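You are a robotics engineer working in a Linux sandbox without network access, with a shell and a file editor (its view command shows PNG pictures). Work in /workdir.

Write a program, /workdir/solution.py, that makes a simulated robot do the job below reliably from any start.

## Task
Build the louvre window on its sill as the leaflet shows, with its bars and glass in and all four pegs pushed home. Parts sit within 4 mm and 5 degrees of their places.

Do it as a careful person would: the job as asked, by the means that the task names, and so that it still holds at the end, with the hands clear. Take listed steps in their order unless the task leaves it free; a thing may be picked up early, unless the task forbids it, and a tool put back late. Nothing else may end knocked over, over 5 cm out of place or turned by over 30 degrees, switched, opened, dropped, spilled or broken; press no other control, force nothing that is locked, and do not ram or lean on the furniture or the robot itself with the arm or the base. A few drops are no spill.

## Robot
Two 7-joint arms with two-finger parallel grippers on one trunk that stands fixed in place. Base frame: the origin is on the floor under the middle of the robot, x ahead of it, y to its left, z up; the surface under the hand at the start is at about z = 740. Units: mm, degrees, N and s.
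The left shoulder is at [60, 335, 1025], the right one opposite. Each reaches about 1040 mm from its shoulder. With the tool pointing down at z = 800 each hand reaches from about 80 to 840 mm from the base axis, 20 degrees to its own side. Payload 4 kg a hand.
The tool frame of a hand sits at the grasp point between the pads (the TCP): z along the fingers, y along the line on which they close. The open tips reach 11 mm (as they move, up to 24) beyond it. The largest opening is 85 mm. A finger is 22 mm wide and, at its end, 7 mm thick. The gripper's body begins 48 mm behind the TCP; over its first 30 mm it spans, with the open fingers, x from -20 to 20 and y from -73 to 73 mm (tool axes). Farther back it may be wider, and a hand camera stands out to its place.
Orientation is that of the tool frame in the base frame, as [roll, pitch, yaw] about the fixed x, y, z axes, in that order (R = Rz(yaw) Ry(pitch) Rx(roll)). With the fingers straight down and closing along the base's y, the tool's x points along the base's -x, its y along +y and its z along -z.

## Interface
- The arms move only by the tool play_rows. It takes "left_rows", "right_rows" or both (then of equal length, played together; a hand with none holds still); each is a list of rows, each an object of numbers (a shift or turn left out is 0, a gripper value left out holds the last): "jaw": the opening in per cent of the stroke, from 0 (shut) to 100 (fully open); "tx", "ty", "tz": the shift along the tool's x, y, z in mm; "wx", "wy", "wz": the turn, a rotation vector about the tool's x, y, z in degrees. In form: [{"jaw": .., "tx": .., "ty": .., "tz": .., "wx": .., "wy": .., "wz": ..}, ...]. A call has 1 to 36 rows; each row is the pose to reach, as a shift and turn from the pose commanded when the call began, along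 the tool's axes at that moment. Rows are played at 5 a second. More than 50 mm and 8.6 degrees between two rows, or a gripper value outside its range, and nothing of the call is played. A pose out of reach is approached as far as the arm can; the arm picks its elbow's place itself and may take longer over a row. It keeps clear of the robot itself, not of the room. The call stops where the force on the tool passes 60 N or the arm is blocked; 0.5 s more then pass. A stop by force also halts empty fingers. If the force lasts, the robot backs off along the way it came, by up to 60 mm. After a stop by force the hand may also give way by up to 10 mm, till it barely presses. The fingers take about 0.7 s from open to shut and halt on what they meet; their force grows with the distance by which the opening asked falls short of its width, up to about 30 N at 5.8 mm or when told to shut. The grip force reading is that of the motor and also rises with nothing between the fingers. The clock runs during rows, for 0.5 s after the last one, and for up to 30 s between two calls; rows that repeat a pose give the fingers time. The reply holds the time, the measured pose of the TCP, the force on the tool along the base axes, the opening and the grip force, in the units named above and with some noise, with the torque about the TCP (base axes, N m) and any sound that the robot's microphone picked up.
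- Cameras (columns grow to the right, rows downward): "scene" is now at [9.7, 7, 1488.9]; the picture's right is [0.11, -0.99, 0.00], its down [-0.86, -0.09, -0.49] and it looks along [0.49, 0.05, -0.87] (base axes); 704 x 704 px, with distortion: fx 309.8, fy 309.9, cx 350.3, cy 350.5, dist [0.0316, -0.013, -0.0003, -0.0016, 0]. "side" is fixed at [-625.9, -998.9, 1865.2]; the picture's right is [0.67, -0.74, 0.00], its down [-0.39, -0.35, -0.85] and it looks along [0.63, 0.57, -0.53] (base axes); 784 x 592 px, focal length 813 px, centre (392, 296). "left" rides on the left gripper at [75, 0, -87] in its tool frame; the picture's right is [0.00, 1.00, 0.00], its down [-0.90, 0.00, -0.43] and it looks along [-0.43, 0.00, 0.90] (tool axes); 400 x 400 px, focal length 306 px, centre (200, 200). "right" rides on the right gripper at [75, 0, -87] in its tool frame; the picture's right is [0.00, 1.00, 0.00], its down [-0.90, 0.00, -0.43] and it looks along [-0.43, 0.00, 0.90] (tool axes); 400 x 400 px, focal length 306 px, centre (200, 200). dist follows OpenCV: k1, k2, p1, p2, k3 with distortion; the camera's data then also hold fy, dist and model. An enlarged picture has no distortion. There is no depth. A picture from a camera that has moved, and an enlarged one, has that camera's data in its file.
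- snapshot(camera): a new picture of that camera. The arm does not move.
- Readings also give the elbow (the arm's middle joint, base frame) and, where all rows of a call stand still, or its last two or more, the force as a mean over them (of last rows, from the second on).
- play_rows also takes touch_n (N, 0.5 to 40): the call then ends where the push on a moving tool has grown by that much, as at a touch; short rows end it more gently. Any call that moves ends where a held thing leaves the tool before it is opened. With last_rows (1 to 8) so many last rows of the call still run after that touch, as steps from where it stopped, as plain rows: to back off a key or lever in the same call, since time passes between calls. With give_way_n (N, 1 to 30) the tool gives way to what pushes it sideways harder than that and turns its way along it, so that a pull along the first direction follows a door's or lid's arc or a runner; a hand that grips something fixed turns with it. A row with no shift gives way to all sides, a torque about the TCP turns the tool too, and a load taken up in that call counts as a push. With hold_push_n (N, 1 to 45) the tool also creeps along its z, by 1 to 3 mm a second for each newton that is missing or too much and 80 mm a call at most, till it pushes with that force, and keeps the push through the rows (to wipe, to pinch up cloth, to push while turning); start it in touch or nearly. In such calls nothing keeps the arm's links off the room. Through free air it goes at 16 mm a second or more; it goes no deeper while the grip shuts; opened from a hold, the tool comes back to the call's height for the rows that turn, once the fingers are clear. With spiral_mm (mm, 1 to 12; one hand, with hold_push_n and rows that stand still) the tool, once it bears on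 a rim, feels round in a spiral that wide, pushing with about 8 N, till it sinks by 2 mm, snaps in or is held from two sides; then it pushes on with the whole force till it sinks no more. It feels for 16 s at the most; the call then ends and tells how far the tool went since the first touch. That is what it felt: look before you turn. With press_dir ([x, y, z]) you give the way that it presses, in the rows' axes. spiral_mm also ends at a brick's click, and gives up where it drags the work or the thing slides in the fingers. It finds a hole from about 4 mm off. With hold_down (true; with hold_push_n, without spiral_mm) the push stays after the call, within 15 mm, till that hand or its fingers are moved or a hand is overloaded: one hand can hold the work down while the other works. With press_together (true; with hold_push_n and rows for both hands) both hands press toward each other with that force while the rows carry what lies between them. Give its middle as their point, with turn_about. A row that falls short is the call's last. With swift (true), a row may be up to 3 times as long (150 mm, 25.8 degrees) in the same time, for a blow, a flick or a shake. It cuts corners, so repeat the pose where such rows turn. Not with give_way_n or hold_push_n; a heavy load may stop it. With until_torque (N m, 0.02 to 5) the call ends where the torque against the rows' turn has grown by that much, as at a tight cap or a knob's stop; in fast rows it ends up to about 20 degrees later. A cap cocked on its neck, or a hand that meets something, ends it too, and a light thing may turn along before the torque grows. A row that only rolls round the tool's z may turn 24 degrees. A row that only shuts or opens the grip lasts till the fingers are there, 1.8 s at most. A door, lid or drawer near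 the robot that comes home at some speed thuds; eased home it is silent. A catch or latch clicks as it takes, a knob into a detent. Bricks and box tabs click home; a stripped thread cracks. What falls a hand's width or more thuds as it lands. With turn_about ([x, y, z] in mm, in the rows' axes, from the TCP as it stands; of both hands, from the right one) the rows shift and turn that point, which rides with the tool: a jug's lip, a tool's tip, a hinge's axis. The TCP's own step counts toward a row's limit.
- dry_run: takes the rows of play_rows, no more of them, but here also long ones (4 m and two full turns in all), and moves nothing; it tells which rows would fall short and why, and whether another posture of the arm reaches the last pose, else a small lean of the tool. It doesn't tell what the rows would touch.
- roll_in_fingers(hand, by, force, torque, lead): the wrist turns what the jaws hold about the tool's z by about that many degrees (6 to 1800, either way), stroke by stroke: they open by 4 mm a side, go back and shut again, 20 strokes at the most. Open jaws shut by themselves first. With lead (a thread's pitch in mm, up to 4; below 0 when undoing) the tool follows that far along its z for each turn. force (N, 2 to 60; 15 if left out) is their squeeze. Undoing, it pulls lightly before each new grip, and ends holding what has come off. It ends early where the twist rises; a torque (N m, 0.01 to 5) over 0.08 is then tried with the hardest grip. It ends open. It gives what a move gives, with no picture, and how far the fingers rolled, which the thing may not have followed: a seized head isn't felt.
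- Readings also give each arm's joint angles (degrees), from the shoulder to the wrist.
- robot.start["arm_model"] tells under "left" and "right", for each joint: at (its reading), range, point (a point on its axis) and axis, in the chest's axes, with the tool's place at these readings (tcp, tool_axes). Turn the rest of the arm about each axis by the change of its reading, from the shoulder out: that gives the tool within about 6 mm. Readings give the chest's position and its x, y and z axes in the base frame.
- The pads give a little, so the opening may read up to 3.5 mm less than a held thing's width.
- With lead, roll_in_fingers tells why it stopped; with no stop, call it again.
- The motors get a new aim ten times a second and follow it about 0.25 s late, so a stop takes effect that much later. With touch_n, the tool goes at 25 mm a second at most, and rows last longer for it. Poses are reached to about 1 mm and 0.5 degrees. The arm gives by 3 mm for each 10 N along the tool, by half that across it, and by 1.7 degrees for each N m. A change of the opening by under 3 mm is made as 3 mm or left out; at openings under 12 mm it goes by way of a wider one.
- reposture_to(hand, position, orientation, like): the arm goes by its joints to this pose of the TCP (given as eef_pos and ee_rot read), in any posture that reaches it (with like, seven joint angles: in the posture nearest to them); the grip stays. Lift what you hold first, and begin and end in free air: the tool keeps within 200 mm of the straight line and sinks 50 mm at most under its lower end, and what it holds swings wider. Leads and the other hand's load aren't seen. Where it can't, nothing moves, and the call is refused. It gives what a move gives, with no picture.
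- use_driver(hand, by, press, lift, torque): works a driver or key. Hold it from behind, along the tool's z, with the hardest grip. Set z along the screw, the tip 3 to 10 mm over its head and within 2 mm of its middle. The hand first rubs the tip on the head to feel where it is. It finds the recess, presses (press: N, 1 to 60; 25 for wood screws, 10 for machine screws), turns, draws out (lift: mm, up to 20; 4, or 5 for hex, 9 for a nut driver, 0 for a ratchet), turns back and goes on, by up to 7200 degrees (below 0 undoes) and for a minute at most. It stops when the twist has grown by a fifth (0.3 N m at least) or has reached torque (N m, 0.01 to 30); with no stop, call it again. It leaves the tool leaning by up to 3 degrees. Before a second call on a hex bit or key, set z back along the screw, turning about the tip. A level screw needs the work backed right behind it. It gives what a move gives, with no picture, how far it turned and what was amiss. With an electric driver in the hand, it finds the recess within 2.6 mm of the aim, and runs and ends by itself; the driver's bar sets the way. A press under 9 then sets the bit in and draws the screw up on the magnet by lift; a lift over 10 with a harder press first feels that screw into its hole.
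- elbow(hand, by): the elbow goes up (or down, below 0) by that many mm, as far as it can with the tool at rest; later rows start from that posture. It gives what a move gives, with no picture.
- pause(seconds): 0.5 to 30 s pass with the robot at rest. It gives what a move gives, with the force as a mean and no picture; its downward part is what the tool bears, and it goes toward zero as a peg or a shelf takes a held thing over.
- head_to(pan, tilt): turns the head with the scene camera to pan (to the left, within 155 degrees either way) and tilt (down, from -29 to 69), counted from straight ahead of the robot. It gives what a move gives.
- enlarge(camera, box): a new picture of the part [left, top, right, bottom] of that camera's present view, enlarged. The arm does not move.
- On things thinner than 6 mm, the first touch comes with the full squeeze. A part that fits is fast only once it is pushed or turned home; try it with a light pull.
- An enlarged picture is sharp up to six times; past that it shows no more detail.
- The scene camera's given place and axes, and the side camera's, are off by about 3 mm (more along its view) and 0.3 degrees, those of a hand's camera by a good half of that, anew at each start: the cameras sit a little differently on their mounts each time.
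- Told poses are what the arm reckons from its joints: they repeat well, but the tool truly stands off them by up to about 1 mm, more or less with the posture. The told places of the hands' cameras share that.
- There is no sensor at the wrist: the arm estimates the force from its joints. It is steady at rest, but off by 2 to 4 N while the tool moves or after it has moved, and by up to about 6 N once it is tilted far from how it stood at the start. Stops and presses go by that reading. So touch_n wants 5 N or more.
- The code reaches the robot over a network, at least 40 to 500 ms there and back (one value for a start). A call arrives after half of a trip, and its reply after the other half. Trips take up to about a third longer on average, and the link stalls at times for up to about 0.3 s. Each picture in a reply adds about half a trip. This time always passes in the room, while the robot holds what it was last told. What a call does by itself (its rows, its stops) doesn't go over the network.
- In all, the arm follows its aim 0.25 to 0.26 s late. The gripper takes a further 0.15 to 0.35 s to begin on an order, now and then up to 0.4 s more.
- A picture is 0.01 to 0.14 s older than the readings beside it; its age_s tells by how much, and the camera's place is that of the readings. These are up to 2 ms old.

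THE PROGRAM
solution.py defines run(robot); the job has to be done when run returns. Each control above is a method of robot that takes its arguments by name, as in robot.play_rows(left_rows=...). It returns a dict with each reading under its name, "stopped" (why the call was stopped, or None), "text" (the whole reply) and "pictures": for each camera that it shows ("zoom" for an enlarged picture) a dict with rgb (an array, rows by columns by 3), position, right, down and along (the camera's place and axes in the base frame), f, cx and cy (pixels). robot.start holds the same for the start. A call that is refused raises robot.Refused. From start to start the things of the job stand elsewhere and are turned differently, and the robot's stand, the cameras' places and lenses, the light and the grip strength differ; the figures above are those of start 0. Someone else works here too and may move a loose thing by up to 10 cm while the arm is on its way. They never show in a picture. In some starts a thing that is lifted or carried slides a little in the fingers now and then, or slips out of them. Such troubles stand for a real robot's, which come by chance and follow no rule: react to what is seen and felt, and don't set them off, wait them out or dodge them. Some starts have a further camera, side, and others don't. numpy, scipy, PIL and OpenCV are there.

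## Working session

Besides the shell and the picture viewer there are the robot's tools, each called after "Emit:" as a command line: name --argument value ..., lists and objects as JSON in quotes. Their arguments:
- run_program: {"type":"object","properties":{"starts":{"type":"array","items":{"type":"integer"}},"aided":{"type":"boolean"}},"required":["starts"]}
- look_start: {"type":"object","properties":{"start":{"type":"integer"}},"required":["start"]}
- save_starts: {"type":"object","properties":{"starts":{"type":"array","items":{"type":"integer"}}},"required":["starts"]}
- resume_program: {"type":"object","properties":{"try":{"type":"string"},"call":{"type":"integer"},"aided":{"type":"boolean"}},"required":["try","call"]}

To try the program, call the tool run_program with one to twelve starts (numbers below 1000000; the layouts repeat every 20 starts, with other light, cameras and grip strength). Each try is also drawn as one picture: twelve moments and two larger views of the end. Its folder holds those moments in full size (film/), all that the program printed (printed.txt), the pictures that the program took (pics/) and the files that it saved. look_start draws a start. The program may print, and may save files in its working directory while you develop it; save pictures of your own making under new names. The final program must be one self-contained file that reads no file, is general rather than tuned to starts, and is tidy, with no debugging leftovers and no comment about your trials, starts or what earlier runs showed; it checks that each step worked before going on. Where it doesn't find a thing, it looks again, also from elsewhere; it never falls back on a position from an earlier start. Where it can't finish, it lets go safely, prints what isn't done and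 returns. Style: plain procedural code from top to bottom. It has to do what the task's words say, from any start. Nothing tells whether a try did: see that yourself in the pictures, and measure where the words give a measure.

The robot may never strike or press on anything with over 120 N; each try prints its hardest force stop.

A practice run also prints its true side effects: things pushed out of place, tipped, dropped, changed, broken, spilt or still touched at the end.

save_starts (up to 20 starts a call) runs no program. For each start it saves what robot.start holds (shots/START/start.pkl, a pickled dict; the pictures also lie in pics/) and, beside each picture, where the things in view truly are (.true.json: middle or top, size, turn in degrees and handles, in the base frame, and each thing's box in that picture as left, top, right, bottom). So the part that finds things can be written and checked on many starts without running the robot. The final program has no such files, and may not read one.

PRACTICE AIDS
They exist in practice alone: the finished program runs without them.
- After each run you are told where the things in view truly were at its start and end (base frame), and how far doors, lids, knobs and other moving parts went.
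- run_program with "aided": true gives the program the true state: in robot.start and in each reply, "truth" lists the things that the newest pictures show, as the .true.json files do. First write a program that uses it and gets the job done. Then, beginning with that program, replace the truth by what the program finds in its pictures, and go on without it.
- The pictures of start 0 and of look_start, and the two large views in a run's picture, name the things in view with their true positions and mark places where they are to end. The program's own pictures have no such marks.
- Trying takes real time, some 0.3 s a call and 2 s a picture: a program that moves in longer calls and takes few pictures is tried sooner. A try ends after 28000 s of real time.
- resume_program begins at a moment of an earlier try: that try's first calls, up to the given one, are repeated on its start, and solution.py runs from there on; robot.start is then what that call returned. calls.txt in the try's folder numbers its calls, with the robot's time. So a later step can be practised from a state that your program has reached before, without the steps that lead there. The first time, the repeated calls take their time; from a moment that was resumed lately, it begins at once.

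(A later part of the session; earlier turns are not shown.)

```bash
cd /workdir; wc -l dev/*.py; cat dev/10_head.py dev/20_vision.py
```

```text
  227 dev/10_head.py
  302 dev/20_vision.py
  157 dev/30_motion.py
  117 dev/40_find.py
  113 dev/50_handle.py
  173 dev/60_steps.py
   20 dev/90_run.py
   47 dev/base0.py
   61 dev/dbg.py
   50 dev/ik.py
    7 dev/lay.py
   73 dev/off.py
   27 dev/t1.py
   22 dev/t10.py
   14 dev/t11.py
   32 dev/t12.py
   51 dev/t13.py
   47 dev/t2.py
   37 dev/t3.py
   18 dev/t4.py
   10 dev/t5.py
   30 dev/t6.py
   13 dev/t7.py
    8 dev/t8.py
   16 dev/t9.py
   65 dev/tools.py
 1737 total
"""Builds the louvre window: bars, jambs, sill pegs, glass blades, head rail, head pegs.

Every part has an outline model that is fitted to the edges in the pictures: where it
lies, again in the fingers just before it goes in, and once more where it ends.
Poses are 4 x 4 matrices in the base frame, in mm. The sill's frame has its origin in the
middle of its top, x away from the robot, y along the sill and z up.
"""
import cv2
import numpy as np
from scipy.spatial.transform import Rotation

TABLE = 740.0
CLEAR = 1090.0                      # an empty hand at this height passes over everything
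UP = np.array([0.0, 0.0, 1.0])
HANDS = ("left", "right")
SHOULDER = {"left": np.array([60.0, 335.0, 1025.0]), "right": np.array([60.0, -335.0, 1025.0])}
PARKED = {"left": [-19.0, 12.0, -10.0, 68.0, 2.0, 100.0, 160.0], "right": [-29.0, 14.0, -25.0, 67.0, 6.0, 100.0, 156.0]}
WRIST = 309.5                       # from the grasp point back to the wrist

FRAME_X = -33.0                     # the plane of the jambs and the head rail, on the sill
JAMB_Y = 139.0
BAR_X, BAR_PITCH = -13.0, 44.0
BAR_LENGTH, BAR_DEPTH = 254.0, 30.0
JAMB_HEIGHT, TENON = 210.0, 29.0
CLIP_LEAN, CLIP_PITCH, CLIP_DEPTH = 30.0, 66.0, 63.5
PEG_HEAD, PEG_SHAFT, PEG_ROOM = 16.0, 50.0, 105.0
PRESS = 44.0                        # the push that a peg gets at the most, in N
ROLLS = (0, -10, 10, -19, 19, -27, 27)  # how far the hand may be rolled about a peg

# Slack: how far a thing may be off, along and about its own axes (mm, degrees).
ON_TABLE = (10, 10, 0, 0, 0, 5)
IN_FINGERS = (4, 1, 5, 0.7, 3, 0.7)
LENS = (1, 1, 1, 0.1, 0.1, 0.1)

GAMMA = 1.8
# Colours, as log(red / green) and log(blue / green) beyond those of the table.
TINT = {"wood": (0.95, -0.3), "beech": (0.48, -0.13), "glass": (0.1, 0.19)}

job = {}                            # the robot, its last readings, its cameras and the parts


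class Trouble(Exception):
    """A step that could not be done."""


class Astray(Trouble):
    """A part has left the fingers, or is not where it was put."""


# ---------------------------------------------------------------- geometry

def shift(x=0.0, y=0.0, z=0.0):
    pose = np.eye(4)
    pose[:3, 3] = x, y, z
    return pose


def turn(axis, degrees):
    pose = np.eye(4)
    pose[:3, :3] = Rotation.from_euler(axis, degrees, degrees=True).as_matrix()
    return pose


def from_twist(twist):
    """The pose for a shift (mm) and a rotation vector (degrees)."""
    pose = shift(*twist[:3])
    pose[:3, :3] = Rotation.from_rotvec(twist[3:], degrees=True).as_matrix()
    return pose


def between(start, end):
    """The shift and rotation vector that lead from start to end, in the axes of start."""
    step = inverse(start) @ end
    return np.r_[step[:3, 3], Rotation.from_matrix(step[:3, :3]).as_rotvec(degrees=True)]


def inverse(pose):
    return np.linalg.inv(pose)


def apply(pose, points):
    return np.asarray(points, float) @ pose[:3, :3].T + pose[:3, 3]


def norm(vector):
    return np.linalg.norm(vector, axis=-1)


def yaw_of(pose):
    return np.degrees(np.arctan2(pose[1, 0], pose[0, 0]))


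def level(pose):
    """The pose with its place and heading, stood upright."""
    return shift(*pose[:3, 3]) @ turn("z", yaw_of(pose))


def pointing(lean=0.0, spin=0.0):
    """A tool that points down, spun about its axis, its fingers leaning ahead."""
    return turn("y", -lean) @ turn("z", spin) @ turn("y", 180)


# ---------------------------------------------------------------- models of the parts
# A model has solid boxes that hide what lies behind them, sharp edges (points with
# their directions), round pieces whose outline depends on the view, and spots of colour.

def box(low, high, pose=np.eye(4)):
    low, high = np.array(low, float), np.array(high, float)
    return pose @ shift(*(low + high) / 2), np.abs(high - low) / 2


def line(a, b, step=3.0):
    a, b = np.array(a, float), np.array(b, float)
    count = max(1, int(norm(b - a) / step))
    points = a + np.outer((np.arange(count) + 0.5) / count, b - a)
    return np.hstack([points, np.tile((b - a) / norm(b - a), (count, 1))])


def box_edges(solid, step=3.0):
    pose, half = solid
    edges = []
    for axis in range(3):
        for a, b in ((1, 1), (1, -1), (-1, 1), (-1, -1)):
            ends = np.roll([[-1, a, b], [1, a, b]], axis, axis=1) * half
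            edges.append(line(*apply(pose, ends), step))
    return np.vstack(edges)


def rectangle(pose, half_x, half_y, step=2.0):
    corners = apply(pose, [(-half_x, -half_y, 0), (half_x, -half_y, 0), (half_x, half_y, 0), (-half_x, half_y, 0)])
    return np.vstack([line(corners[i - 1], corners[i], step) for i in range(4)])


def ring(pose, radius, count=20):
    angle = np.arange(count) * 2 * np.pi / count
    cos, sin, zero = np.cos(angle), np.sin(angle), np.zeros(count)
    return np.hstack([apply(pose, radius * np.c_[cos, sin, zero]), np.c_[-sin, cos, zero] @ pose[:3, :3].T])


def turned_piece(pose, profile):
    """Points on a round piece; profile lists (z, radius)."""
    return np.vstack([ring(pose @ shift(z=z), radius, 32)[:, :3] for z, radius in profile])


def model(solids, edges=(), rounds=(), spots=(), tint=None):
    return {"solids": solids, "edges": np.vstack([np.zeros((0, 6)), *edges]), "rounds": rounds,
            "spots": np.vstack([np.zeros((0, 6)), *spots])[:, :3], "tint": tint}


def beam_model(depth, length, height, middle, mortise, bar_radius, peg_z):
    """The sill or the head rail; the origin is in the middle of its top."""
    solid = box((-depth / 2, -length / 2, -height), (depth / 2, length / 2, 0))
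    edges = [box_edges(solid, 5.0)]
    for y in (-JAMB_Y, JAMB_Y):
        edges.append(rectangle(shift(middle, y), mortise[0] / 2, mortise[1] / 2))
        edges.append(ring(shift(-depth / 2, y, peg_z) @ turn("y", 90), 4.5, 32))
    for k in range(-2, 3):
        edges.append(ring(shift(middle + BAR_X - FRAME_X, k * BAR_PITCH), bar_radius, 14))
    spots = [rectangle(np.eye(4), depth / 2 - 5, length / 2 - 8, 25.0)]
    return model([solid], edges, spots=spots, tint="wood")


def clip_frame(index):
    """A clip's floor in the jamb's frame: z runs out of its mouth, x across it."""
    return shift(6.8, 0, 7.2 + CLIP_PITCH * index) @ turn("y", -CLIP_LEAN)


def jamb_model(side):
    """The left (side 1) or right (-1) jamb; the origin is in the middle of its lower shoulder."""
    top = JAMB_HEIGHT + TENON
    solids = [box((-29, -14, 0), (29, 14, JAMB_HEIGHT)),
              box((-9, -14, JAMB_HEIGHT), (9, 14, top - 4)), box((-9, -14, 4 - TENON), (9, 14, 0))]
    solids += [box((-6.4, -14 * side, -3), (6.4, -27.4 * side, CLIP_DEPTH), clip_frame(k)) for k in range(3)]
    edges = [box_edges(solid, step) for solid, step in zip(solids, (4, 2, 2, 5, 5, 5))]
    edges += [rectangle(shift(z=z), 6, 11) for z in (top, -TENON)]
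    edges += [ring(shift(-9, 0, z) @ turn("y", 90), 5.0) for z in (JAMB_HEIGHT + 15, -15)]
    spots = [line((-24, 8 * side, 10), (-24, 8 * side, JAMB_HEIGHT - 10), 15), line((0, 0, JAMB_HEIGHT), (0, 0, top - 4))]
    return model(solids, edges, spots=spots, tint="wood")


def bar_model():
    """The origin is at the foot."""
    profile = [(0, 2), (5, 5), (BAR_LENGTH - 5, 5), (BAR_LENGTH, 2)]
    return model([box((-3.6, -3.6, 3), (3.6, 3.6, BAR_LENGTH - 3))], rounds=[turned_piece(np.eye(4), profile)])


def peg_model():
    """The origin is under the head; x runs along the shaft."""
    head = turned_piece(turn("y", 90), [(-PEG_HEAD, 6.2), (0.5 - PEG_HEAD, 7.2), (1.5 - PEG_HEAD, 7.7), (-1, 7.7), (0, 7)])
    shaft = turned_piece(turn("y", 90), [(0, 4.1), (PEG_SHAFT - 6, 4.1), (PEG_SHAFT, 2.5)])
    solids = [box((-PEG_HEAD, -5.4, -5.4), (0, 5.4, 5.4)), box((0, -2.9, -2.9), (PEG_SHAFT - 4, 2.9, 2.9))]
    return model(solids, rounds=[head, shaft])


def blade_model():
    """The origin is in the middle of the lower edge; y runs along the blade."""
    solid = box((-2.5, -123, 0), (2.5, 123, 76))
    edges = [rectangle(shift(z=76), 2.5, 123, 4.0)]
    edges += [rectangle(shift(0, y, 38) @ turn("x", 90), 2.5, 38) for y in (-123, 123)]
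    edges += [line((-2.5, y, 76), (2.5, y, 76), 0.6) for y in (-123, 123)]
    return model([solid], edges, spots=[line((0, -122, 76), (0, 122, 76), 6)], tint="glass")


def block_model(length, width, height):
    """A beech holder; the origin is in the middle of its top."""
    solid = box((-length / 2, -width / 2, -height), (length / 2, width / 2, 0))
    spots = [rectangle(np.eye(4), length / 2 - 6, width / 2 - 6, 15.0)]
    return model([solid], [box_edges(solid)], spots=spots, tint="beech")


def new_part(name, shape, pose, holder=None):
    """A thing of the job. One that has a holder goes where that goes, and is given in its frame."""
    part = {"name": name, "model": shape, "holder": holder, "pose": holder["pose"] @ pose if holder else pose}
    job["parts"].append(part)
    return part


def contents(holder):
    return [part for part in job["parts"] if part["holder"] is holder]


def relocate(thing, pose, apart=()):
    """Notes a thing's new pose, and with it those of what it holds, but for the parts listed."""
    for part in contents(thing):
        if not any(part is other for other in apart):
            part["pose"] = pose @ inverse(thing["pose"]) @ part["pose"]
    thing["pose"] = pose

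# ---------------------------------------------------------------- pictures

def lens_pose(camera):
    """Where a camera is told to be now."""
    return job["scene"]["told"] if camera == "scene" else tool_pose(camera) @ job[camera]["on_tool"]


def told_pose(picture):
    pose = shift(*picture["position"])
    pose[:3, :3] = Rotation.from_matrix(np.c_[picture["right"], picture["down"], picture["along"]]).as_matrix()
    return pose


def develop(rgb):
    """Linear light, in which edges lie true, and log brightness, in which shadows matter little."""
    rgb = rgb.astype(np.float32)
    shade = np.log(cv2.GaussianBlur(rgb, (0, 0), 1.0) + 12)
    slopes = [cv2.Sobel(shade, cv2.CV_32F, *way) / 8 for way in ((1, 0), (0, 1))]
    return {"light": cv2.GaussianBlur((rgb + 12) ** GAMMA, (0, 0), 0.8), "size": len(rgb), "slopes": slopes,
            "tints": shade[..., ::2] - shade[..., 1:2],
            "grain": max(0.002, float(np.median(norm(slopes[0][::3, ::3]))))}


def set_up_cameras():
    for camera in ("scene",) + HANDS:
        picture = job["last"]["pictures"][camera]
        job[camera] = {"told": told_pose(picture), "f": picture["f"], "size": picture["rgb"].shape[0],
                       "centre": np.array([picture["cx"], picture["cy"]]), "mount": np.eye(4)}
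        if camera in HANDS:
            tool = tool_pose(camera)
            job[camera].update(pose=tool, model=model([]), on_tool=inverse(tool) @ told_pose(picture))


def arm_solids(hand, own_camera):
    """Rough boxes round an arm, to know what it hides."""
    tool, half = tool_pose(hand), job["last"][hand + "_width"] / 2
    solids = []
    for side in (-1, 1):
        solids.append(box((-11.5, side * half, -30), (11.5, side * (half + 8), finger_reach(2 * half) + 0.5), tool))
        solids.append(box((-18, side * (half + 2), -80), (18, side * (half + 36), -12), tool))
    if not own_camera:
        solids += [box((-46, -46, -350), (46, 46, -80), tool), box((0, -48, -185), (85, 48, -140), tool),
                   box((20, -20, -140), (100, 20, -80), tool), box((-21, -45 - half, -80), (21, 45 + half, -47), tool)]
        elbow = np.array(job["last"][hand + "_elbow"])
        for end in (SHOULDER[hand], apply(tool, (0, 0, -310))):
            link = shift(*elbow)
            link[:3, :3] = Rotation.align_vectors([end - elbow], [(0, 0, 1)])[0].as_matrix()
            solids.append(box((-50, -50, -50), (50, 50, norm(end - elbow) + 50), link))
    return solids


def look(camera, points=None, margin=15.0):
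    """A picture, enlarged round the given points as far as that shows more."""
    lens = job[camera]
    size, low = lens["size"], np.zeros(2)
    if points is not None:
        seen = apply(inverse(lens_pose(camera) @ lens["mount"]), np.atleast_2d(points))
        depth = np.maximum(seen[:, 2:], 20.0)
        pixels, pad = lens["centre"] + lens["f"] * seen[:, :2] / depth, margin * lens["f"] / depth
        first, last = np.clip((pixels - pad).min(0), 0, size), np.clip((pixels + pad).max(0), 0, size)
        size = np.clip((last - first).max(), size / 6, size)
        low = np.clip((first + last - size) / 2, 0, lens["size"] - size)
    picture = job["robot"].enlarge(camera=camera, box=[float(v) for v in (*low, *(low + size))])["pictures"]["zoom"]
    view = {"camera": camera, "told": told_pose(picture), "f": picture["f"], **develop(picture["rgb"]),
            "centre": np.array([picture["cx"], picture["cy"]]),
            "arms": [solid for hand in HANDS for solid in arm_solids(hand, hand == camera)]}
    view["pose"] = view["told"] @ lens["mount"]
    if "table" not in lens:
        colours = view["tints"].reshape(-1, 2)
        lens["table"] = np.median(colours[colours[:, 0] < np.percentile(colours[:, 0], 8) + 0.1], axis=0)
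    return view


def project(view, points):
    seen = apply(inverse(view["pose"]), points)
    return view["centre"] + view["f"] * seen[..., :2] / np.maximum(seen[..., 2:], 1.0)


def sample(image, pixels):
    pixels = (pixels - 0.5).astype(np.float32)
    return cv2.remap(image, pixels[..., 0], pixels[..., 1], cv2.INTER_LINEAR, borderMode=cv2.BORDER_REPLICATE)


def hidden(points, eye, solids):
    """Which points lie in or behind one of the boxes."""
    covered = np.zeros(len(points), bool)
    for pose, half in solids:
        start = (points - pose[:3, 3]) @ pose[:3, :3]
        ray = (eye - pose[:3, 3]) @ pose[:3, :3] - start + 1e-9
        near, far = (-half + 0.05 - start) / ray, (half - 0.05 - start) / ray
        enter, leave = np.minimum(near, far).max(1), np.maximum(near, far).min(1)
        covered |= (enter < leave) & (leave > 0) & (enter < 1)
    return covered


def solids_of(part):
    return [(part["pose"] @ pose, half) for pose, half in part["model"]["solids"]]


def members(thing):
    """A hand or a rack that has no model of its own is known by what it holds."""
    return [thing] if thing["model"]["solids"] else contents(thing)


def corners(thing):
    signs = np.array(np.meshgrid(*[(-1, 1)] * 3)).reshape(3, -1).T
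    return np.vstack([apply(pose, signs * half) for part in members(thing) for pose, half in solids_of(part)])


def outline(view, thing, alone=False):
    """The edges that the view should show, in the thing's frame.

    For a thing taken alone, only itself and its contents count as hiding them.
    """
    others = [thing] + contents(thing) if alone else job["parts"]
    cover = [solid for part in others if part["model"]["tint"] != "glass" for solid in solids_of(part)]
    found = [np.zeros((0, 6))]
    for part in members(thing):
        edges = [part["model"]["edges"]]
        for cloud in part["model"]["rounds"]:
            pixels = project(view, apply(part["pose"], cloud)).astype(np.float32)
            hull = cloud[cv2.convexHull(pixels, returnPoints=False)[:, 0]]
            edges += [line(hull[i - 1], hull[i], 2.5) for i in range(len(hull))]
        edges = np.vstack(edges)
        if not alone:
            pixels = project(view, apply(part["pose"], edges[:, :3]))
            edges = edges[((pixels > 4) & (pixels < view["size"] - 4)).all(1)]
        solids = cover + solids_of(part) + ([] if alone else view["arms"])
        edges = edges[~hidden(apply(part["pose"], edges[:, :3]), view["pose"][:3, 3], solids)]
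        seat = inverse(thing["pose"]) @ part["pose"]
        found.append(np.c_[apply(seat, edges[:, :3]), edges[:, 3:] @ seat[:3, :3].T])
    return np.vstack(found)


def match_edges(view, part, reach):
    """Looks to both sides of the part's outline for the picture's edges, reach mm far.

    Gives the outline's points in the part's frame, the way in space that each is measured
    along, and how far that way the picture's edge lies (nan where there is none).
    """
    edges = outline(view, part)
    if len(edges) == 0:
        return np.zeros((0, 3)), np.zeros((0, 3)), np.zeros(0)
    points = apply(part["pose"], edges[:, :3])
    pixels = project(view, points)
    along = project(view, points + 0.1 * edges[:, 3:] @ part["pose"][:3, :3].T) - pixels
    along /= norm(along)[:, None] + 1e-9
    across = np.c_[-along[:, 1], along[:, 0]]
    seen = apply(inverse(view["pose"]), points)
    scale = view["f"] / seen[:, 2]
    width = max(reach * np.median(scale), 2.0)
    steps = np.arange(-np.ceil(width) - 1, np.ceil(width) + 1.1, 0.5)
    grid = pixels[:, None] + steps[None, :, None] * across[:, None]
    profile = sum(sample(view["light"], grid + k * along[:, None]) for k in (-2, 0, 2))
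    profile /= GAMMA * np.exp(np.log(profile).mean(1, keepdims=True))
    slope, steps = norm(profile[:, 2:] - profile[:, :-2]), steps[1:-1]
    before, peak, after = slope[:, :-2], slope[:, 1:-1], slope[:, 2:]
    merit = np.sqrt(peak) * ((peak >= before) & (peak > after) & (peak > 3 * view["grain"]))
    merit *= np.exp(-(steps[1:-1] / width) ** 2)
    best = np.arange(len(points)), merit.argmax(1)
    bend = np.minimum(before[best] - 2 * peak[best] + after[best], -1e-9)
    offset = steps[1:-1][best[1]] + 0.25 * (before[best] - after[best]) / bend
    way = np.c_[across, -(across * seen[:, :2]).sum(1) / seen[:, 2]] @ view["pose"][:3, :3].T
    return edges[:, :3], way, np.where(merit[best] > 0, offset / scale, np.nan)


def support(views, part):
    """The share of the part's visible outline that has an edge in the pictures. Glare blurs that of glass."""
    tolerance = 1.5 if part["model"]["tint"] == "glass" else 0.8
    offsets = np.concatenate([match_edges(view, part, 1.25 * tolerance)[2] for view in views])
    return np.sum(np.abs(offsets) < tolerance) / max(len(offsets), 20)


def fit(views, free, reach=3.0, mounts=None, expected=None):
    """Moves parts until their outlines lie on the pictures' edges.

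    free lists (part, slack), the slack being how far it may be off its present (or expected)
    pose along and about its own axes. mounts gives a slack to cameras. Gives their fitted mounts.
    """
    mounts = mounts or {}
    seats = {view["camera"]: inverse(view["told"]) @ view["pose"] for view in views}
    nodes = [part for part, _ in free] + [{"pose": seats[camera]} for camera in mounts]
    slack = np.concatenate([np.array(s, float) for s in [s for _, s in free] + list(mounts.values())]) + 1e-4
    priors = (expected or [part["pose"] for part, _ in free]) + [job[camera]["mount"] for camera in mounts]
    column = {camera: 6 * (len(free) + i) for i, camera in enumerate(mounts)}
    for reach in np.geomspace(reach, 1.0, 6):
        rows, offsets = [], []
        for view in views:
            for i, (part, _) in enumerate(free):
                points, way, offset = match_edges(view, part, reach)
                found = np.isfinite(offset)
                points, way = points[found], way[found]
                row = np.zeros((len(points), len(slack)))
                local = way @ part["pose"][:3, :3]
                row[:, 6 * i:6 * i + 6] = np.c_[local, np.radians(np.cross(points, local))]
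                if view["camera"] in mounts:
                    seen, local = apply(inverse(view["pose"]) @ part["pose"], points), way @ view["pose"][:3, :3]
                    first = column[view["camera"]]
                    row[:, first:first + 6] = -np.c_[local, np.radians(np.cross(seen, local))]
                rows.append(row)
                offsets.append(offset[found])
        rows, offsets = np.vstack(rows), np.concatenate(offsets)
        drift = np.concatenate([between(prior, node["pose"]) for prior, node in zip(priors, nodes)])
        step = np.zeros(len(slack))
        for spread in reach * np.array([1, 0.5, 0.3, 0.25, 0.25]):
            weighted = rows.T / (1 + ((offsets - rows @ step) / spread) ** 2) ** 2
            step = np.linalg.solve(weighted @ rows + np.diag(slack ** -2), weighted @ offsets - drift / slack ** 2)
        for node, twist in zip(nodes, step.reshape(-1, 6)):
            relocate(node, node["pose"] @ from_twist(twist), apart=nodes)
        for view in views:
            if view["camera"] in mounts:
                view["pose"] = view["told"] @ nodes[column[view["camera"]] // 6]["pose"]
    return {camera: nodes[first // 6]["pose"] for camera, first in column.items()}


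def edge_distances(view):
    """For eight directions, each pixel's distance from the nearest edge of that direction."""
    if "distances" not in view:
        dx, dy = view["slopes"]
        strongest = np.argmax(dx ** 2 + dy ** 2, axis=2)[..., None]
        dx, dy = (np.take_along_axis(slope, strongest, 2)[..., 0] for slope in (dx, dy))
        counts = [np.clip(slope * 20 / view["grain"], -30000, 30000).astype(np.int16) for slope in (dx, dy)]
        edges = cv2.Canny(*counts, 50, 100, L2gradient=True) > 0
        direction = np.arctan2(dy, dx) * 8 / np.pi
        maps = [~(edges & (np.abs((direction - k) % 8 - 4) < 0.9)) for k in range(8)]
        view["distances"] = np.stack([cv2.distanceTransform(m.astype(np.uint8), cv2.DIST_L2, 3) for m in maps])
    return view["distances"]


def rate_poses(view, part, edges, spots, twists, grain):
    """How well the edges and the spots of colour would match the view at each twist of the part."""
    seen_from = inverse(view["pose"]) @ part["pose"]
    turns = (seen_from[:3, :3] @ Rotation.from_rotvec(twists[:, 3:], degrees=True).as_matrix()).astype(np.float32)
    origins = apply(seen_from, twists[:, :3]).astype(np.float32)[:, :, None]

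    def locate(points):
        seen = turns @ points.T.astype(np.float32) + origins
        scale = np.float32(view["f"]) / np.maximum(seen[:, 2], 1)
        u, v = seen[:, 0] * scale + np.float32(view["centre"][0]), seen[:, 1] * scale + np.float32(view["centre"][1])
        inside = (u > 0) & (v > 0) & (u < view["size"]) & (v < view["size"])
        return u, v, (v.astype(int) * inside, u.astype(int) * inside), inside, scale

    u, v, pixel, inside, scale = locate(edges[:, :3])
    u2, v2 = locate(edges[:, :3] + edges[:, 3:])[:2]
    direction = np.rint(np.arctan2(v2 - v, u2 - u) * (8 / np.pi)).astype(int) % 8
    distance = edge_distances(view)[(direction, *pixel)] / (grain * scale + 1)
    rating = (np.maximum(1 - distance, 0) * inside).mean(1)
    for tint, points in spots.items():
        _, _, pixel, inside, _ = locate(points)
        rating *= 0.2 + 0.8 * (likeness(view, tint)[pixel] * inside).mean(1)
    return rating


def likeness(view, tint):
    """How much each pixel has that colour, from 0 to 1."""
    if tint not in view:
        off = view["tints"] - job[view["camera"]]["table"] - TINT[tint]
        view[tint] = np.exp(-(norm(off) / (0.1 + 0.25 * norm(TINT[tint]))) ** 4)
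    return view[tint]


def search(views, thing, span):
    """Moves the thing to its best match within span, along and about its own axes."""
    random, span = np.random.default_rng(0), np.array(span, float)
    wide = span[:3].max() > 30
    shown = [(view, outline(view, thing, alone=wide)) for view in views]
    shown = [(view, random.permutation(edges)[:160], len(edges)) for view, edges in shown if len(edges) > 5]
    if not shown:
        return
    spots = {}
    if wide and members(thing)[0]["model"]["tint"]:
        points = [apply(inverse(thing["pose"]) @ part["pose"], part["model"]["spots"]) for part in members(thing)]
        spots[members(thing)[0]["model"]["tint"]] = random.permutation(np.vstack(points))[:40]
    points = np.vstack([edges for _, edges, _ in shown])[:, :3]
    levers = np.r_[1, 1, 1, [np.radians(norm(np.delete(points, axis, 1)).max()) for axis in range(3)]]
    twists = random.uniform(-span, span, (40000 if wide else 3000, 6))
    twists[0] = 0
    for grain in (12, 6, 3, 1.5) if wide else (5, 2.5, 1.2):
        rating = sum(count * np.concatenate([rate_poses(view, thing, edges, spots, twists[i:i + 4000], grain)
                                             for i in range(0, len(twists), 4000)]) for view, edges, count in shown)
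        best = twists[np.argsort(-rating)[:100]]
        jitter = random.normal(0, grain / 3, (3000, 6)) / levers
        twists = np.clip(np.vstack([best, np.repeat(best, 30, axis=0) + jitter]), -span, span)
    relocate(thing, thing["pose"] @ from_twist(best[0]))


def measure(views, thing, span, slack):
    """Finds a thing's pose within span of where it is expected. Gives the share of its outline that is seen there."""
    expected = thing["pose"]
    search(views, thing, span)
    fit(views, [(thing, slack)], 2.0, expected=[expected])
    return support(views, thing)


def align(view, anchor, span):
    """Roughly corrects a view's pose, so that it shows the anchor where that is known to be."""
    pose = anchor["pose"]
    if len(outline(view, anchor)) >= 15:
        search([view], anchor, span)
        view["pose"] = pose @ inverse(anchor["pose"]) @ view["pose"]
        relocate(anchor, pose)
```

```bash
cd /workdir; cat dev/30_motion.py dev/40_find.py
```

```text
# ---------------------------------------------------------------- motion

def tool_pose(hand):
    pose = shift(*job["last"][hand + "_eef_pos"])
    pose[:3, :3] = Rotation.from_euler("xyz", job["last"][hand + "_ee_rot"], degrees=True).as_matrix()
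    return pose


def finger_reach(opening):
    """How far the finger tips lie beyond the grasp point."""
    return 24 - 57 * (1 - np.sqrt(1 - (opening / 114 - 0.1) ** 2))


def call(control, **arguments):
    """Works a control of the robot, and makes sure that the hands still hold their parts."""
    reply = getattr(job["robot"], control)(**arguments)
    job["last"] = {**job["last"], **reply}
    for hand in HANDS:
        relocate(job[hand], tool_pose(hand))
        for part in contents(job[hand]):
            if reply[hand + "_width"] < job[hand]["width"] - 3:
                part["holder"] = None
                raise Astray("the %s slipped out of the fingers" % part["name"])
    return reply


def path(start, poses, stride):
    """Even steps along straight legs through the poses, with a rest at each corner."""
    steps = []
    for pose in poses:
        twist = between(start, pose)
        count = int(np.ceil(max(norm(twist[:3]) / stride, norm(twist[3:]) / 7.5)))
        steps += [start @ from_twist(twist * (i + 1) / count) for i in range(count)] + [pose]
        start = pose
    return steps


def as_row(start, end):
    return dict(zip(("tx", "ty", "tz", "wx", "wy", "wz"), map(float, between(start, end))))


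def play(hand, start, steps, opening=None, **options):
    """Plays the steps as rows. Tells whether they ran to their end."""
    while steps:
        batch, steps = steps[:36], steps[36:]
        rows = [as_row(start, step) for step in batch]
        if opening is not None:
            rows = [{**row, "jaw": float(min(opening / 0.85, 100))} for row in rows]
        if call("play_rows", **{hand + "_rows": rows}, **options)["stopped"]:
            call("pause", seconds=0.5)
            return False
        start = batch[-1]
    return True


def move(hand, *poses, stride=40.0, opening=None):
    """Moves the tool through free air, by way of the poses."""
    if max(strain(hand, pose) for pose in poses) > 12: note("STRAIN", hand, fmt([strain(hand, pose) for pose in poses]))  #D
    done = play(hand, tool_pose(hand), path(tool_pose(hand), poses, stride), opening)
    if norm(between(poses[-1], tool_pose(hand))) > 3: note("SHORT", hand, fmt(between(poses[-1], tool_pose(hand))), job["last"][hand + "_joint angles"])  #D
    if not done or norm(between(poses[-1], tool_pose(hand))) > 15:
        raise Trouble("the %s arm did not get where it was sent" % hand)


def feel(hand, goal, force, stride=2.0):
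    """Moves the tool until it meets something. Tells whether it reached the goal first."""
    return play(hand, tool_pose(hand), path(tool_pose(hand), [goal], stride), touch_n=force)


def wiggle(hand, way, radius):
    """Moves the tool in small circles while it presses lightly along the way."""
    start = tool_pose(hand)
    way = way @ start[:3, :3]
    axes = Rotation.align_vectors([way], [UP])[0].as_matrix()
    circles = [(min(i, 24 - i, 3) / 3 * radius, i * np.pi / 6) for i in range(1, 25)]
    steps = [start @ shift(*axes @ (r * np.cos(angle), r * np.sin(angle), 0)) for r, angle in circles]
    play(hand, start, steps, hold_push_n=6, press_dir=way.tolist())


def press(way, distance):
    """Presses the right hand along the way until it stands firm, distance mm at most.

    The left hand bears the push. The arms give under it, so after each step they are
    driven back toward their lines, and in the end they are eased off together.
    """
    def readings(name):
        return np.array([job["last"][hand + name] for hand in HANDS])

    def drive(steps, shares):
        aims[:] += steps
        rows = {hand + "_rows": [as_row(tool, shift(*step * share) @ tool) for share in shares]
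                for hand, tool, step in zip(HANDS, tools, steps)}
        return not call("play_rows", **rows)["stopped"]

    tools, origins, unloaded = [tool_pose(hand) for hand in HANDS], readings("_eef_pos"), readings("_force")
    aims, before = np.zeros((2, 3)), 0.0
    for _ in range(50):
        gone, load = readings("_eef_pos") - origins, readings("_force") - unloaded
        depth = (gone[1] - gone[0]) @ way
        note("press", fmt(gone), fmt(aims - gone), fmt(load), job["last"]["left_ee_rot"], job["last"]["right_ee_rot"])  #D
        if norm(load).max() > PRESS or norm(aims - gone).max() > 27 or depth > distance:
            break
        across = 0.15 * load - 0.5 * gone
        along = [-1.5 * gone[0] @ way, 2.2 + np.clip(depth - before, 0, 2)]
        before = depth
        if not drive(across + np.outer(along - across @ way, way), (0.7, 1)):
            return
    drive(readings("_eef_pos") - origins - aims, np.r_[1:9, 8] / 8)
    note("eased", fmt(readings("_eef_pos") - origins), fmt(readings("_force") - unloaded))  #D


def set_jaws(hand, opening):
    """Opens or shuts the fingers to that many mm, and gives their opening."""
    call("play_rows", **{hand + "_rows": [{"jaw": float(min(opening / 0.85, 100))}] * 2})
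    return job["last"][hand + "_width"]


def raised(pose, by):
    return shift(z=by) @ pose


def aloft(hand, pose, height):
    """The tool's pose, raised to that height. An empty hand is tipped between its fingers as its reach requires."""
    pose = raised(pose, max(height - pose[2, 3], 0))
    tipped = [pose @ turn("y", angle) for angle in (0, 15, -15, 30, -30, 45, -45)]
    return pose if contents(job[hand]) else min(tipped, key=lambda tool: strain(hand, tool) + 999 * (tool[2, 2] > -0.45))


def travel(hand, goal, opening=None, height=CLEAR):
    """Goes up, over everything on the table, and down to the goal."""
    start = tool_pose(hand)
    way = [aloft(hand, pose, height) for pose in (start, goal)]
    if norm(start[:2, 3] - goal[:2, 3]) < 15 and norm(between(start, goal)[3:]) < 10:
        way = []
    move(hand, *way, goal, opening=opening)


def park():
    """Puts the empty hands out of the way, their elbows out of the head's view."""
    for hand, side in zip(HANDS, (1, -1)):
        if contents(job[hand]):
            continue
        goal = shift(450, 410 * side, 1180) @ pointing(0, 30 * side)
        if norm(between(tool_pose(hand), goal)) > 10:
            travel(hand, goal)
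        if side * job["last"][hand + "_elbow"][1] < 320:
            note("reposture", hand, job["last"][hand + "_joint angles"], job["last"][hand + "_elbow"])  #D
            call("reposture_to", hand=hand, position=goal[:3, 3].tolist(), orientation=[180.0, 0.0, side * -150.0],
                 like=PARKED[hand])
            note("    ->", job["last"][hand + "_joint angles"], job["last"][hand + "_elbow"], pp(tool_pose(hand)))  #D


def strain(hand, pose):
    """How far the arm would be stretched or folded beyond its easy reach."""
    reach = norm(apply(pose, (0, 0, -WRIST)) - SHOULDER[hand])
    return max(255 - reach, reach - 680, 0)

# ---------------------------------------------------------------- finding things

def spot(views, thing, span=(8, 8, 0, 0, 0, 3)):
    """Fits a thing that stands on the table to the views. Tells whether it is there; if not, it keeps its pose."""
    before = thing["pose"]
    there = measure(views, thing, span, ON_TABLE) > 0.55
    note("spot", thing["name"], [v["id"] for v in views], pp(thing["pose"]), fmt(between(before, thing["pose"])), "%.2f" % support(views, thing))  #D
    if not there:
        draw(views, [thing])  #D
        relocate(thing, before)
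    return there


def find(thing):
    """Searches the table round a thing with the head's camera and, failing that, with a free hand's."""
    span = (200, 170, 0, 0, 0, 45)
    park()
    region = [corners(thing) + (x, y, 0) for x in (-span[0], span[0]) for y in (-span[1], span[1])]
    if spot([look("scene", np.vstack(region))], thing, span):
        spot([look("scene", corners(thing), 30)], thing)
        return
    x, y = thing["pose"][:2, 3]
    hand, side = ("left", 1) if y > 0 else ("right", -1)
    for ahead in () if contents(job[hand]) else (0, -100, 100):
        travel(hand, shift(x + ahead - 100, y, 1170) @ pointing(0, 15 * side))
        if spot([look(hand)], thing, span):
            return
    raise Trouble("cannot find the " + thing["name"])


def survey():
    """Finds the sill, the rail and the holders of the other parts, each on its side of the table."""
    sill = new_part("sill", beam_model(124, 370, 40, FRAME_X, (18.8, 28.8), 5.25, -15), shift(550, 30, TABLE + 40))
    rail = new_part("head rail", beam_model(58, 350, 32, 0, (19.6, 29.6), 6.4, -16), shift(450, 30, TABLE + 32))
    rack = new_part("bar rack", block_model(220, 80, 40), shift(520, -220, TABLE + 40))
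    block = new_part("peg block", block_model(55, 128, 37), shift(520, -340, TABLE + 37))
    stand = new_part("jamb stand", block_model(220, 80, 40), shift(520, 300, TABLE + 40))
    crate = new_part("rack of glass", model([]), shift(550, 450, TABLE + 10))
    job.update(sill=sill, rail=rail, rack=rack, block=block)
    job["bars"] = [new_part("bar", bar_model(), shift(42 * k, 0, -32), rack) for k in range(-2, 3)]
    job["jambs"] = [new_part("jamb", jamb_model(side), shift(-60 * side), stand) for side in (1, -1)]
    job["blades"] = [new_part("glass blade", blade_model(), shift(0, y) @ turn("z", 90), crate) for y in (-36, 0, 36)]
    for y in (-48, -16, 16, 48):
        new_part("peg", peg_model(), shift(-27.5, y, -14), block)
    things = [sill, rail, rack, block, stand]
    for thing in things:
        find(thing)
    calibrate(things)
    find(crate)


def calibrate(things):
    """Fits the cameras' mounts, so that all their views agree on the things on the table."""
    sill, rail = things[:2]
    for _ in range(3):
        close = []
        middle = (sill["pose"][:3, 3] + rail["pose"][:3, 3]) / 2
        for hand, side in (("right", -1), ("left", 1)):
            close.append(look(hand))
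            for yaw, back, aside, lean in ((-15, 30, 80, 0), (15, 120, 0, 15), (75, 40, 30, 0)):
                move(hand, shift(middle[0] - back, middle[1] + side * aside, CLEAR) @ turn("z", side * yaw) @ pointing(lean))
                close.append(look(hand))
            park()
        far = [look("scene", np.vstack([corners(thing) for thing in group]), 30) for group in (things[:2], things[2:4], things[4:])]
        if fit_mounts(close, far, things):
            return
        for thing in things:
            find(thing)
    raise Trouble("the cameras do not agree on where the things are")


def fit_mounts(close, far, things):
    """Places the things by the hands' views, and the head's camera by the things. Tells whether the views then agree."""
    free = [(thing, ON_TABLE) for thing in things]
    slack = {hand: (2, 2, 2, 0.2, 0.2, 0.2) for hand in HANDS}
    for thing in things:
        search(close, thing, (25, 25, 0, 0, 0, 2))
    fit(close, free, 6.0, slack)
    align(far[0], things[0], (25, 25, 0, 0, 0, 2))
    for view in far:
        view["pose"] = far[0]["pose"]
    for reach in (5.0, 2.0):
        mounts = fit(close + far, free, reach, {"scene": (3, 3, 6, 0.3, 0.3, 0.3), **slack})
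    agreement = [support(views, thing) for views in (close[:4], close[4:], far) for thing in things[:2]]
    for camera, mount in mounts.items(): note("mount", camera, pp(mount))  #D
    for thing in things: note(thing["name"], pp(thing["pose"]), fmt([support([v], thing) for v in close + far], 2))  #D
    note("agreement", fmt(agreement, 2))  #D
    if min(agreement) > 0.7:
        for camera, mount in mounts.items():
            job[camera]["mount"] = mount
    return min(agreement) > 0.7


def view_window():
    """A picture of the window with the arms out of the way, and the sill fitted to it."""
    sill = job["sill"]
    for _ in range(2):
        park()
        views = [look("scene", np.vstack([corners(part) for part in [sill] + contents(sill)]), 20)]
        if spot(views, sill):
            return views
        find(sill)
    raise Trouble("cannot see the sill")


def inspect(part, seat, play):
    """Looks for a part within play of its seat on the sill. Gives how far it is off, along and about its axes."""
    sill = job["sill"]
    part["holder"] = sill
    relocate(part, sill["pose"] @ seat)
    views = view_window()
    seen = measure(views, part, play, np.array(play) / 2)
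    note("inspect", part["name"], views[0]["id"], fmt(between(sill["pose"] @ seat, part["pose"])), "%.2f" % seen); draw(views, [sill, part])  #D
    if seen < 0.55:
        raise Astray("the %s is not in its place" % part["name"])
    return between(sill["pose"] @ seat, part["pose"])
```

```bash
cd /workdir; cat dev/50_handle.py dev/60_steps.py dev/90_run.py
```

```text
# ---------------------------------------------------------------- handling parts

def held(hand):
    return contents(job[hand])[0]


def backed(tool, by):
    """The tool's pose, drawn back upward in the plane between its fingers."""
    way = UP - tool[:3, 1] * tool[2, 1]
    return shift(*way * by / norm(way)) @ tool


def pick(hand, part, grip, opening, width, hover=60.0):
    """Takes a part from above; grip is the tool's pose in the part's frame."""
    base = part["holder"] or part
    for _ in range(4):
        travel(hand, backed(part["pose"] @ grip, hover), opening)
        views = [look(hand, corners(base), 25)]
        if not spot(views, base):
            find(base)
            continue
        draw(views, [base] + contents(base))  #D
        goal = part["pose"] @ grip
        move(hand, backed(goal, 50))
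        if feel(hand, goal, 10, stride=5.0):
            note("grip", part["name"], fmt(between(goal, tool_pose(hand))), job["last"][hand + "_joint angles"])  #D
            if abs(set_jaws(hand, 0) - width) < 3:
                part["holder"] = job[hand]
                job[hand].update(width=width, source=goal)
                return
            note("WIDTH", job["last"][hand + "_width"])  #D
            set_jaws(hand, opening)
        move(hand, backed(tool_pose(hand), hover))
    raise Trouble("cannot get hold of the " + part["name"])


def tool_for(hand, goal):
    """The tool's pose that puts the held part at the goal."""
    return goal @ inverse(held(hand)["pose"]) @ tool_pose(hand)


def sight(hand, anchors, margin, span):
    """Measures the held part against the parts that it is to meet. Tells whether both were seen."""
    part = held(hand)
    before, points = part["pose"], corners(part)
    views = [look(hand, points[points[:, 2] < points[:, 2].min() + 130], margin), look("scene", points, 70)]
    for view in views:
        align(view, anchors[0], (3, 3, 3, 0, 0, 0))
    fit(views, [(anchor, np.zeros(6)) for anchor in anchors], 1.5, {view["camera"]: LENS for view in views})
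    seen = min(support(views, anchors[0]), measure(views, job[hand], span, IN_FINGERS)) > 0.55
    note("sight", [v["id"] for v in views], fmt(between(tool_pose(hand), job[hand]["pose"])), "held", fmt([support([v], job[hand]) for v in views], 2), "anchors", fmt([support([v], a) for a in anchors for v in views], 2), seen, [fmt(apply(v["pose"] @ inverse(v["told"] @ job[v["camera"]]["mount"]), points.mean(0)) - points.mean(0), 1) for v in views]); draw(views, [job[hand]] + anchors)  #D
    job[hand]["pose"] = tool_pose(hand)
    if not seen:
        part["pose"] = before
    return seen


def line_up(hand, goal, lead):
    """Brings the held part to the goal, and its leading point exactly so."""
    part = held(hand)
    move(hand, tool_for(hand, goal), stride=10.0)
    for _ in range(2):
        miss = apply(goal, lead) - apply(part["pose"], lead)
        if norm(miss) > 0.6:
            move(hand, shift(*miss) @ tool_pose(hand))
    note("lined", fmt(apply(part["pose"], lead) - apply(goal, lead), 2), fmt(between(goal, part["pose"])[3:], 2), job["last"][hand + "_joint angles"])  #D


def slide_in(hand, seat, way, force, circles, short):
    """Pushes the held part along the way to its seat; where it sticks, with circles of these radii.

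    Tells whether it got there, or less than short mm from it.
    """
    part = held(hand)

    def left():
        note("in", fmt(between(seat, part["pose"]), 2), fmt(job["last"][hand + "_force"]))  #D
        return (seat[:3, 3] - part["pose"][:3, 3]) @ way
    feel(hand, shift(*way * (left() + 4)) @ tool_pose(hand), force)
    for radius in circles:
        if left() < short:
            break
        wiggle(hand, way, radius)
    return left() < short


def insert(hand, anchors, seat, entry, lead, force, gap=25.0, circles=(), short=6.0):
    """Puts the held part into its seat on the first of the anchors.

    entry leads from the seat to where the part just meets the mouth, in the part's frame.
    lead is the point that goes in first. Before each go it is measured, gap mm from the mouth.
    """
    entry = np.array(entry, float)
    out = entry / norm(entry)
    for attempt in range(5):
        goal = anchors[0]["pose"] @ seat
        move(hand, tool_for(hand, goal @ shift(*entry + gap * out)), stride=15.0)
        if not sight(hand, anchors, gap + 20, np.array([10, 2, 20, 1, 5, 1]) * (1.5 if attempt else 1)):
            continue
        line_up(hand, goal @ shift(*entry + 5 * out), lead)
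        way = -goal[:3, :3] @ out
        if slide_in(hand, goal, way, force, circles, short):
            return
        depth = (held(hand)["pose"][:3, 3] - apply(goal, entry)) @ way
        move(hand, shift(*-way * (depth + 8)) @ tool_pose(hand), stride=3.0)
    raise Trouble("the %s does not go in" % held(hand)["name"])


def let_go(hand, opening, back=60.0):
    held(hand)["holder"] = None
    set_jaws(hand, opening)
    move(hand, backed(tool_pose(hand), back), stride=15.0)

# ---------------------------------------------------------------- the steps

def set_bar(bar, hole):
    hand, sill = "right", job["sill"]
    pick(hand, bar, shift(z=BAR_LENGTH - 12) @ pointing(22), 30, 10)
    move(hand, raised(tool_pose(hand), 65), stride=15.0)
    seat = shift(BAR_X, hole * BAR_PITCH, -BAR_DEPTH)
    heading = np.degrees(np.arctan2(*(apply(sill["pose"], seat[:3, 3]) - SHOULDER[hand])[1::-1]))
    seat = seat @ turn("z", (heading - yaw_of(sill["pose"])) / 2 - 10)
    move(hand, tool_for(hand, sill["pose"] @ raised(seat, BAR_DEPTH + 30)))
    insert(hand, [sill], seat, (0, 0, BAR_DEPTH), (0, 0, 0), 9, gap=30.0)
    let_go(hand, 30)
    return inspect(bar, seat, (1, 1, 12, 2.5, 2.5, 0))[2] < 4


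def set_jamb(jamb, side):
    hand, sill = "left", job["sill"]
    pick(hand, jamb, shift(z=JAMB_HEIGHT + 7) @ pointing(15), 55, 28)
    move(hand, raised(tool_pose(hand), 60), stride=15.0)
    x, y, z = apply(inverse(sill["pose"]), jamb["pose"][:3, 3])
    way = [(min(x, -125), y), (-125, side * JAMB_Y), (FRAME_X, side * JAMB_Y)]
    move(hand, *[tool_for(hand, sill["pose"] @ shift(x, y, TENON + 25)) for x, y in way], stride=25.0)
    seat = shift(FRAME_X, side * JAMB_Y)
    insert(hand, [sill], seat, (0, 0, TENON), (0, 0, -TENON), 12)
    let_go(hand, 55)
    return inspect(jamb, seat, (1, 1, 12, 1, 1, 1))[2] < 2


def pick_rail():
    rail = job["rail"]
    if abs(rail["pose"][2, 3] - TABLE - 32) > 1:
        relocate(rail, raised(level(rail["pose"]), TABLE + 32 - rail["pose"][2, 3]))
        find(rail)
    pick("left", job["rail"], shift(z=-6) @ pointing(0, 90), 85, 58, hover=150)


def clear_rail():
    """Lays the head rail far enough from the sill for the pegs to go in."""
    hand, rail, sill = "left", job["rail"], job["sill"]
    for _ in range(3):
        find(rail)
        if apply(inverse(sill["pose"]), corners(rail))[:, 0].max() < -62 - PEG_ROOM:
            return
        pick_rail()
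        aside = apply(inverse(sill["pose"]), rail["pose"][:3, 3])[1]
        place = tool_for(hand, sill["pose"] @ shift(-62 - PEG_ROOM - 33, aside, -8))
        move(hand, raised(tool_pose(hand), 12), raised(place, 12), stride=15.0)
        feel(hand, raised(place, -4), 8)
        let_go(hand, 85)
    raise Trouble("the head rail lies in the way of the pegs")


def peg_grip(roll=0):
    return turn("x", roll) @ shift(-19, 0, 12) @ pointing(14)


def gap_to_rack(points):
    pose, half = solids_of(job["rack"])[0]
    return (np.abs(apply(inverse(pose), points)) - half)[:, :2].max(1).min()


def next_peg(hand):
    """An end peg of the block, and how far the arm needs its grip rolled away from the other pegs."""
    pegs = contents(job["block"])

    def cost(choice):
        peg, roll = choice
        fingers = apply(peg["pose"] @ peg_grip(roll), [(x, y, z) for x in (-11, 11) for y in (-21, 21) for z in (-5, 24)])
        drawn = peg["pose"] @ shift(-PEG_SHAFT - 6) @ peg_grip(roll)
        return strain(hand, drawn) + 20 * max(-gap_to_rack(fingers), 0)
    return min([(pegs[0 if roll >= 0 else -1], roll) for roll in ROLLS], key=cost)


def room_for_pegs(pegs):
    """The least shift of the peg block that lets the fingers draw each peg out past the bar rack."""
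    sweep = [(x, y, 0) for x in range(-88, 1, 4) for y in (-21, 0, 21)]
    points = np.vstack([corners(job["block"])] + [apply(peg["pose"], sweep) for peg in pegs])
    steps = sorted(((x, y, 0) for x in range(-44, 45, 2) for y in range(-44, 1, 2)), key=np.linalg.norm)
    return next((step for step in steps if gap_to_rack(points + step) > 1), (0, 0, 0))


def fetch_peg(hand):
    block = job["block"]
    peg, roll = next_peg(hand)
    pick(hand, peg, peg_grip(roll), 22, 15, hover=100)
    aside = shift(*room_for_pegs([peg] + contents(block)))
    note("aside", fmt(aside[:3, 3]), "roll", roll)  #D
    relocate(block, aside @ block["pose"])
    move(hand, aside @ tool_pose(hand), tool_for(hand, aside @ peg["pose"] @ shift(-PEG_SHAFT - 6)), stride=6.0)
    peg["pose"] = peg["pose"] @ turn("x", roll)
    job[hand]["source"] = tool_pose(hand)
    return peg


def rolled(hand, axis, tool):
    """The turn about a peg's axis that lets the arm reach a tool pose, which is given in the peg's frame."""
    return turn("x", min(ROLLS, key=lambda roll: strain(hand, axis @ turn("x", roll) @ tool)))


def back_beam(seat, depth):
    """Sets the shut left fingers against the back of a beam, which is depth mm thick, in line with a peg's seat."""
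    tool = shift(depth + 11.5, 0, -3) @ pointing(0, 90) @ shift(z=-24)
    goal = seat @ rolled("left", seat, tool) @ tool
    travel("left", shift(*7 * seat[:3, 0]) @ goal, opening=0)
    feel("left", goal, 6, stride=1.0)
    note("backed", fmt(apply(inverse(seat) @ tool_pose("left"), (0, 0, 24)) - (depth, 0, 0)), fmt(job["last"]["left_force"]), job["last"]["left_joint angles"], job["last"]["left_elbow"])  #D


def push_peg(peg, seat):
    """Pushes a peg home with the tips of the shut right fingers, and takes both hands off."""
    way, proud = seat[:3, 0], -between(seat, peg["pose"])[0]
    tool = shift(-proud - PEG_HEAD - 5) @ shift(z=-4) @ pointing(20) @ shift(11, 0, -24)
    ready = seat @ rolled("right", seat, tool) @ tool
    if norm(between(ready, tool_pose("right"))[:3]) > 50:
        travel("right", backed(ready, 40), opening=24)
    move("right", ready, stride=10.0)
    set_jaws("right", 0)
    press(way, proud + 8)
    for hand, sign in zip(HANDS, (1, -1)):
        move(hand, shift(*6 * sign * way) @ tool_pose(hand), stride=5.0)


def set_peg(beam, side):
    hand, sill = "right", job["sill"]
    peg = fetch_peg(hand)
    depth, z = (124, -15) if beam is sill else (58, -16)
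    seat = shift(-depth / 2, side * JAMB_Y, z)
    start = seat @ rolled(hand, beam["pose"] @ seat @ shift(-PEG_SHAFT - 20), peg_grip()) @ shift(30 - PEG_SHAFT)
    travel(hand, tool_for(hand, beam["pose"] @ start @ shift(-50)))
    back_beam(beam["pose"] @ seat, depth)
    insert(hand, [beam], start, (-30, 0, 0), (PEG_SHAFT, 0, 0), 8, gap=20.0, short=25.5)
    peg["holder"] = sill
    set_jaws(hand, 24)
    for attempt in range(3):
        if attempt:
            back_beam(beam["pose"] @ seat, depth)
        push_peg(peg, beam["pose"] @ seat)
        if inspect(peg, inverse(sill["pose"]) @ beam["pose"] @ seat, (45, 1, 1, 0, 0, 0))[0] > -2:
            return True
    return False


def set_blade(blade, index):
    hand, sill = "left", job["sill"]
    pick(hand, blade, shift(z=64) @ pointing(0, 90), 24, 5, hover=170)
    move(hand, raised(tool_pose(hand), 90), stride=15.0)
    seat = shift(FRAME_X) @ clip_frame(index)
    travel(hand, tool_for(hand, sill["pose"] @ seat @ shift(z=125)), height=1110)
    insert(hand, [sill, *job["jambs"]], seat, (0, 0, CLIP_DEPTH + 8), (0, 0, 0), 8, gap=20.0)
    let_go(hand, 16, 70)
    return abs(inspect(blade, seat, (4, 3, 0, 0, 2, 1))[0]) < 3


def set_rail():
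    hand, sill, rail = "left", job["sill"], job["rail"]
    pick_rail()
    move(hand, raised(tool_pose(hand), 30), stride=15.0)
    seat = shift(FRAME_X, 0, JAMB_HEIGHT + 32)
    travel(hand, tool_for(hand, sill["pose"] @ raised(seat, TENON + 25)), height=1100)
    insert(hand, [sill, *job["jambs"]], seat, (0, 0, TENON), (0, 0, -32), 8, circles=(3, 4, 2, 5))
    let_go(hand, 85)
    return inspect(rail, seat, (5, 3, 16, 1, 1, 1))[2] < 2


def plan():
    """The leaflet's steps: what each is called, the function that does it, and its arguments."""
    steps = [("bar %d" % (i + 1), set_bar, bar, 2 - i) for i, bar in enumerate(job["bars"])]
    steps += [("left jamb", set_jamb, job["jambs"][0], 1), ("right jamb", set_jamb, job["jambs"][1], -1)]
    steps += [("left sill peg", set_peg, job["sill"], 1), ("right sill peg", set_peg, job["sill"], -1)]
    steps += [("glass blade %d" % (i + 1), set_blade, blade, i) for i, blade in enumerate(job["blades"])]
    steps += [("head rail", set_rail)]
    return steps + [("left head peg", set_peg, job["rail"], 1), ("right head peg", set_peg, job["rail"], -1)]


def run(robot):
    job.clear()
    job.update(robot=robot, last=dict(robot.start), parts=[])
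    dev_start(robot)  #D
    set_up_cameras()
    try:
        survey()
        for name, step, *arguments in plan():
            dev_save(name)  #D
            if name == "left sill peg":
                clear_rail()
            if not step(*arguments):
                raise Trouble("the %s is not home" % name)
        print("The window is built.")
    except Trouble as trouble:
        note("TROUBLE", trouble)  #D
        print("Not done:", trouble)
        dev_trouble()  #D
```

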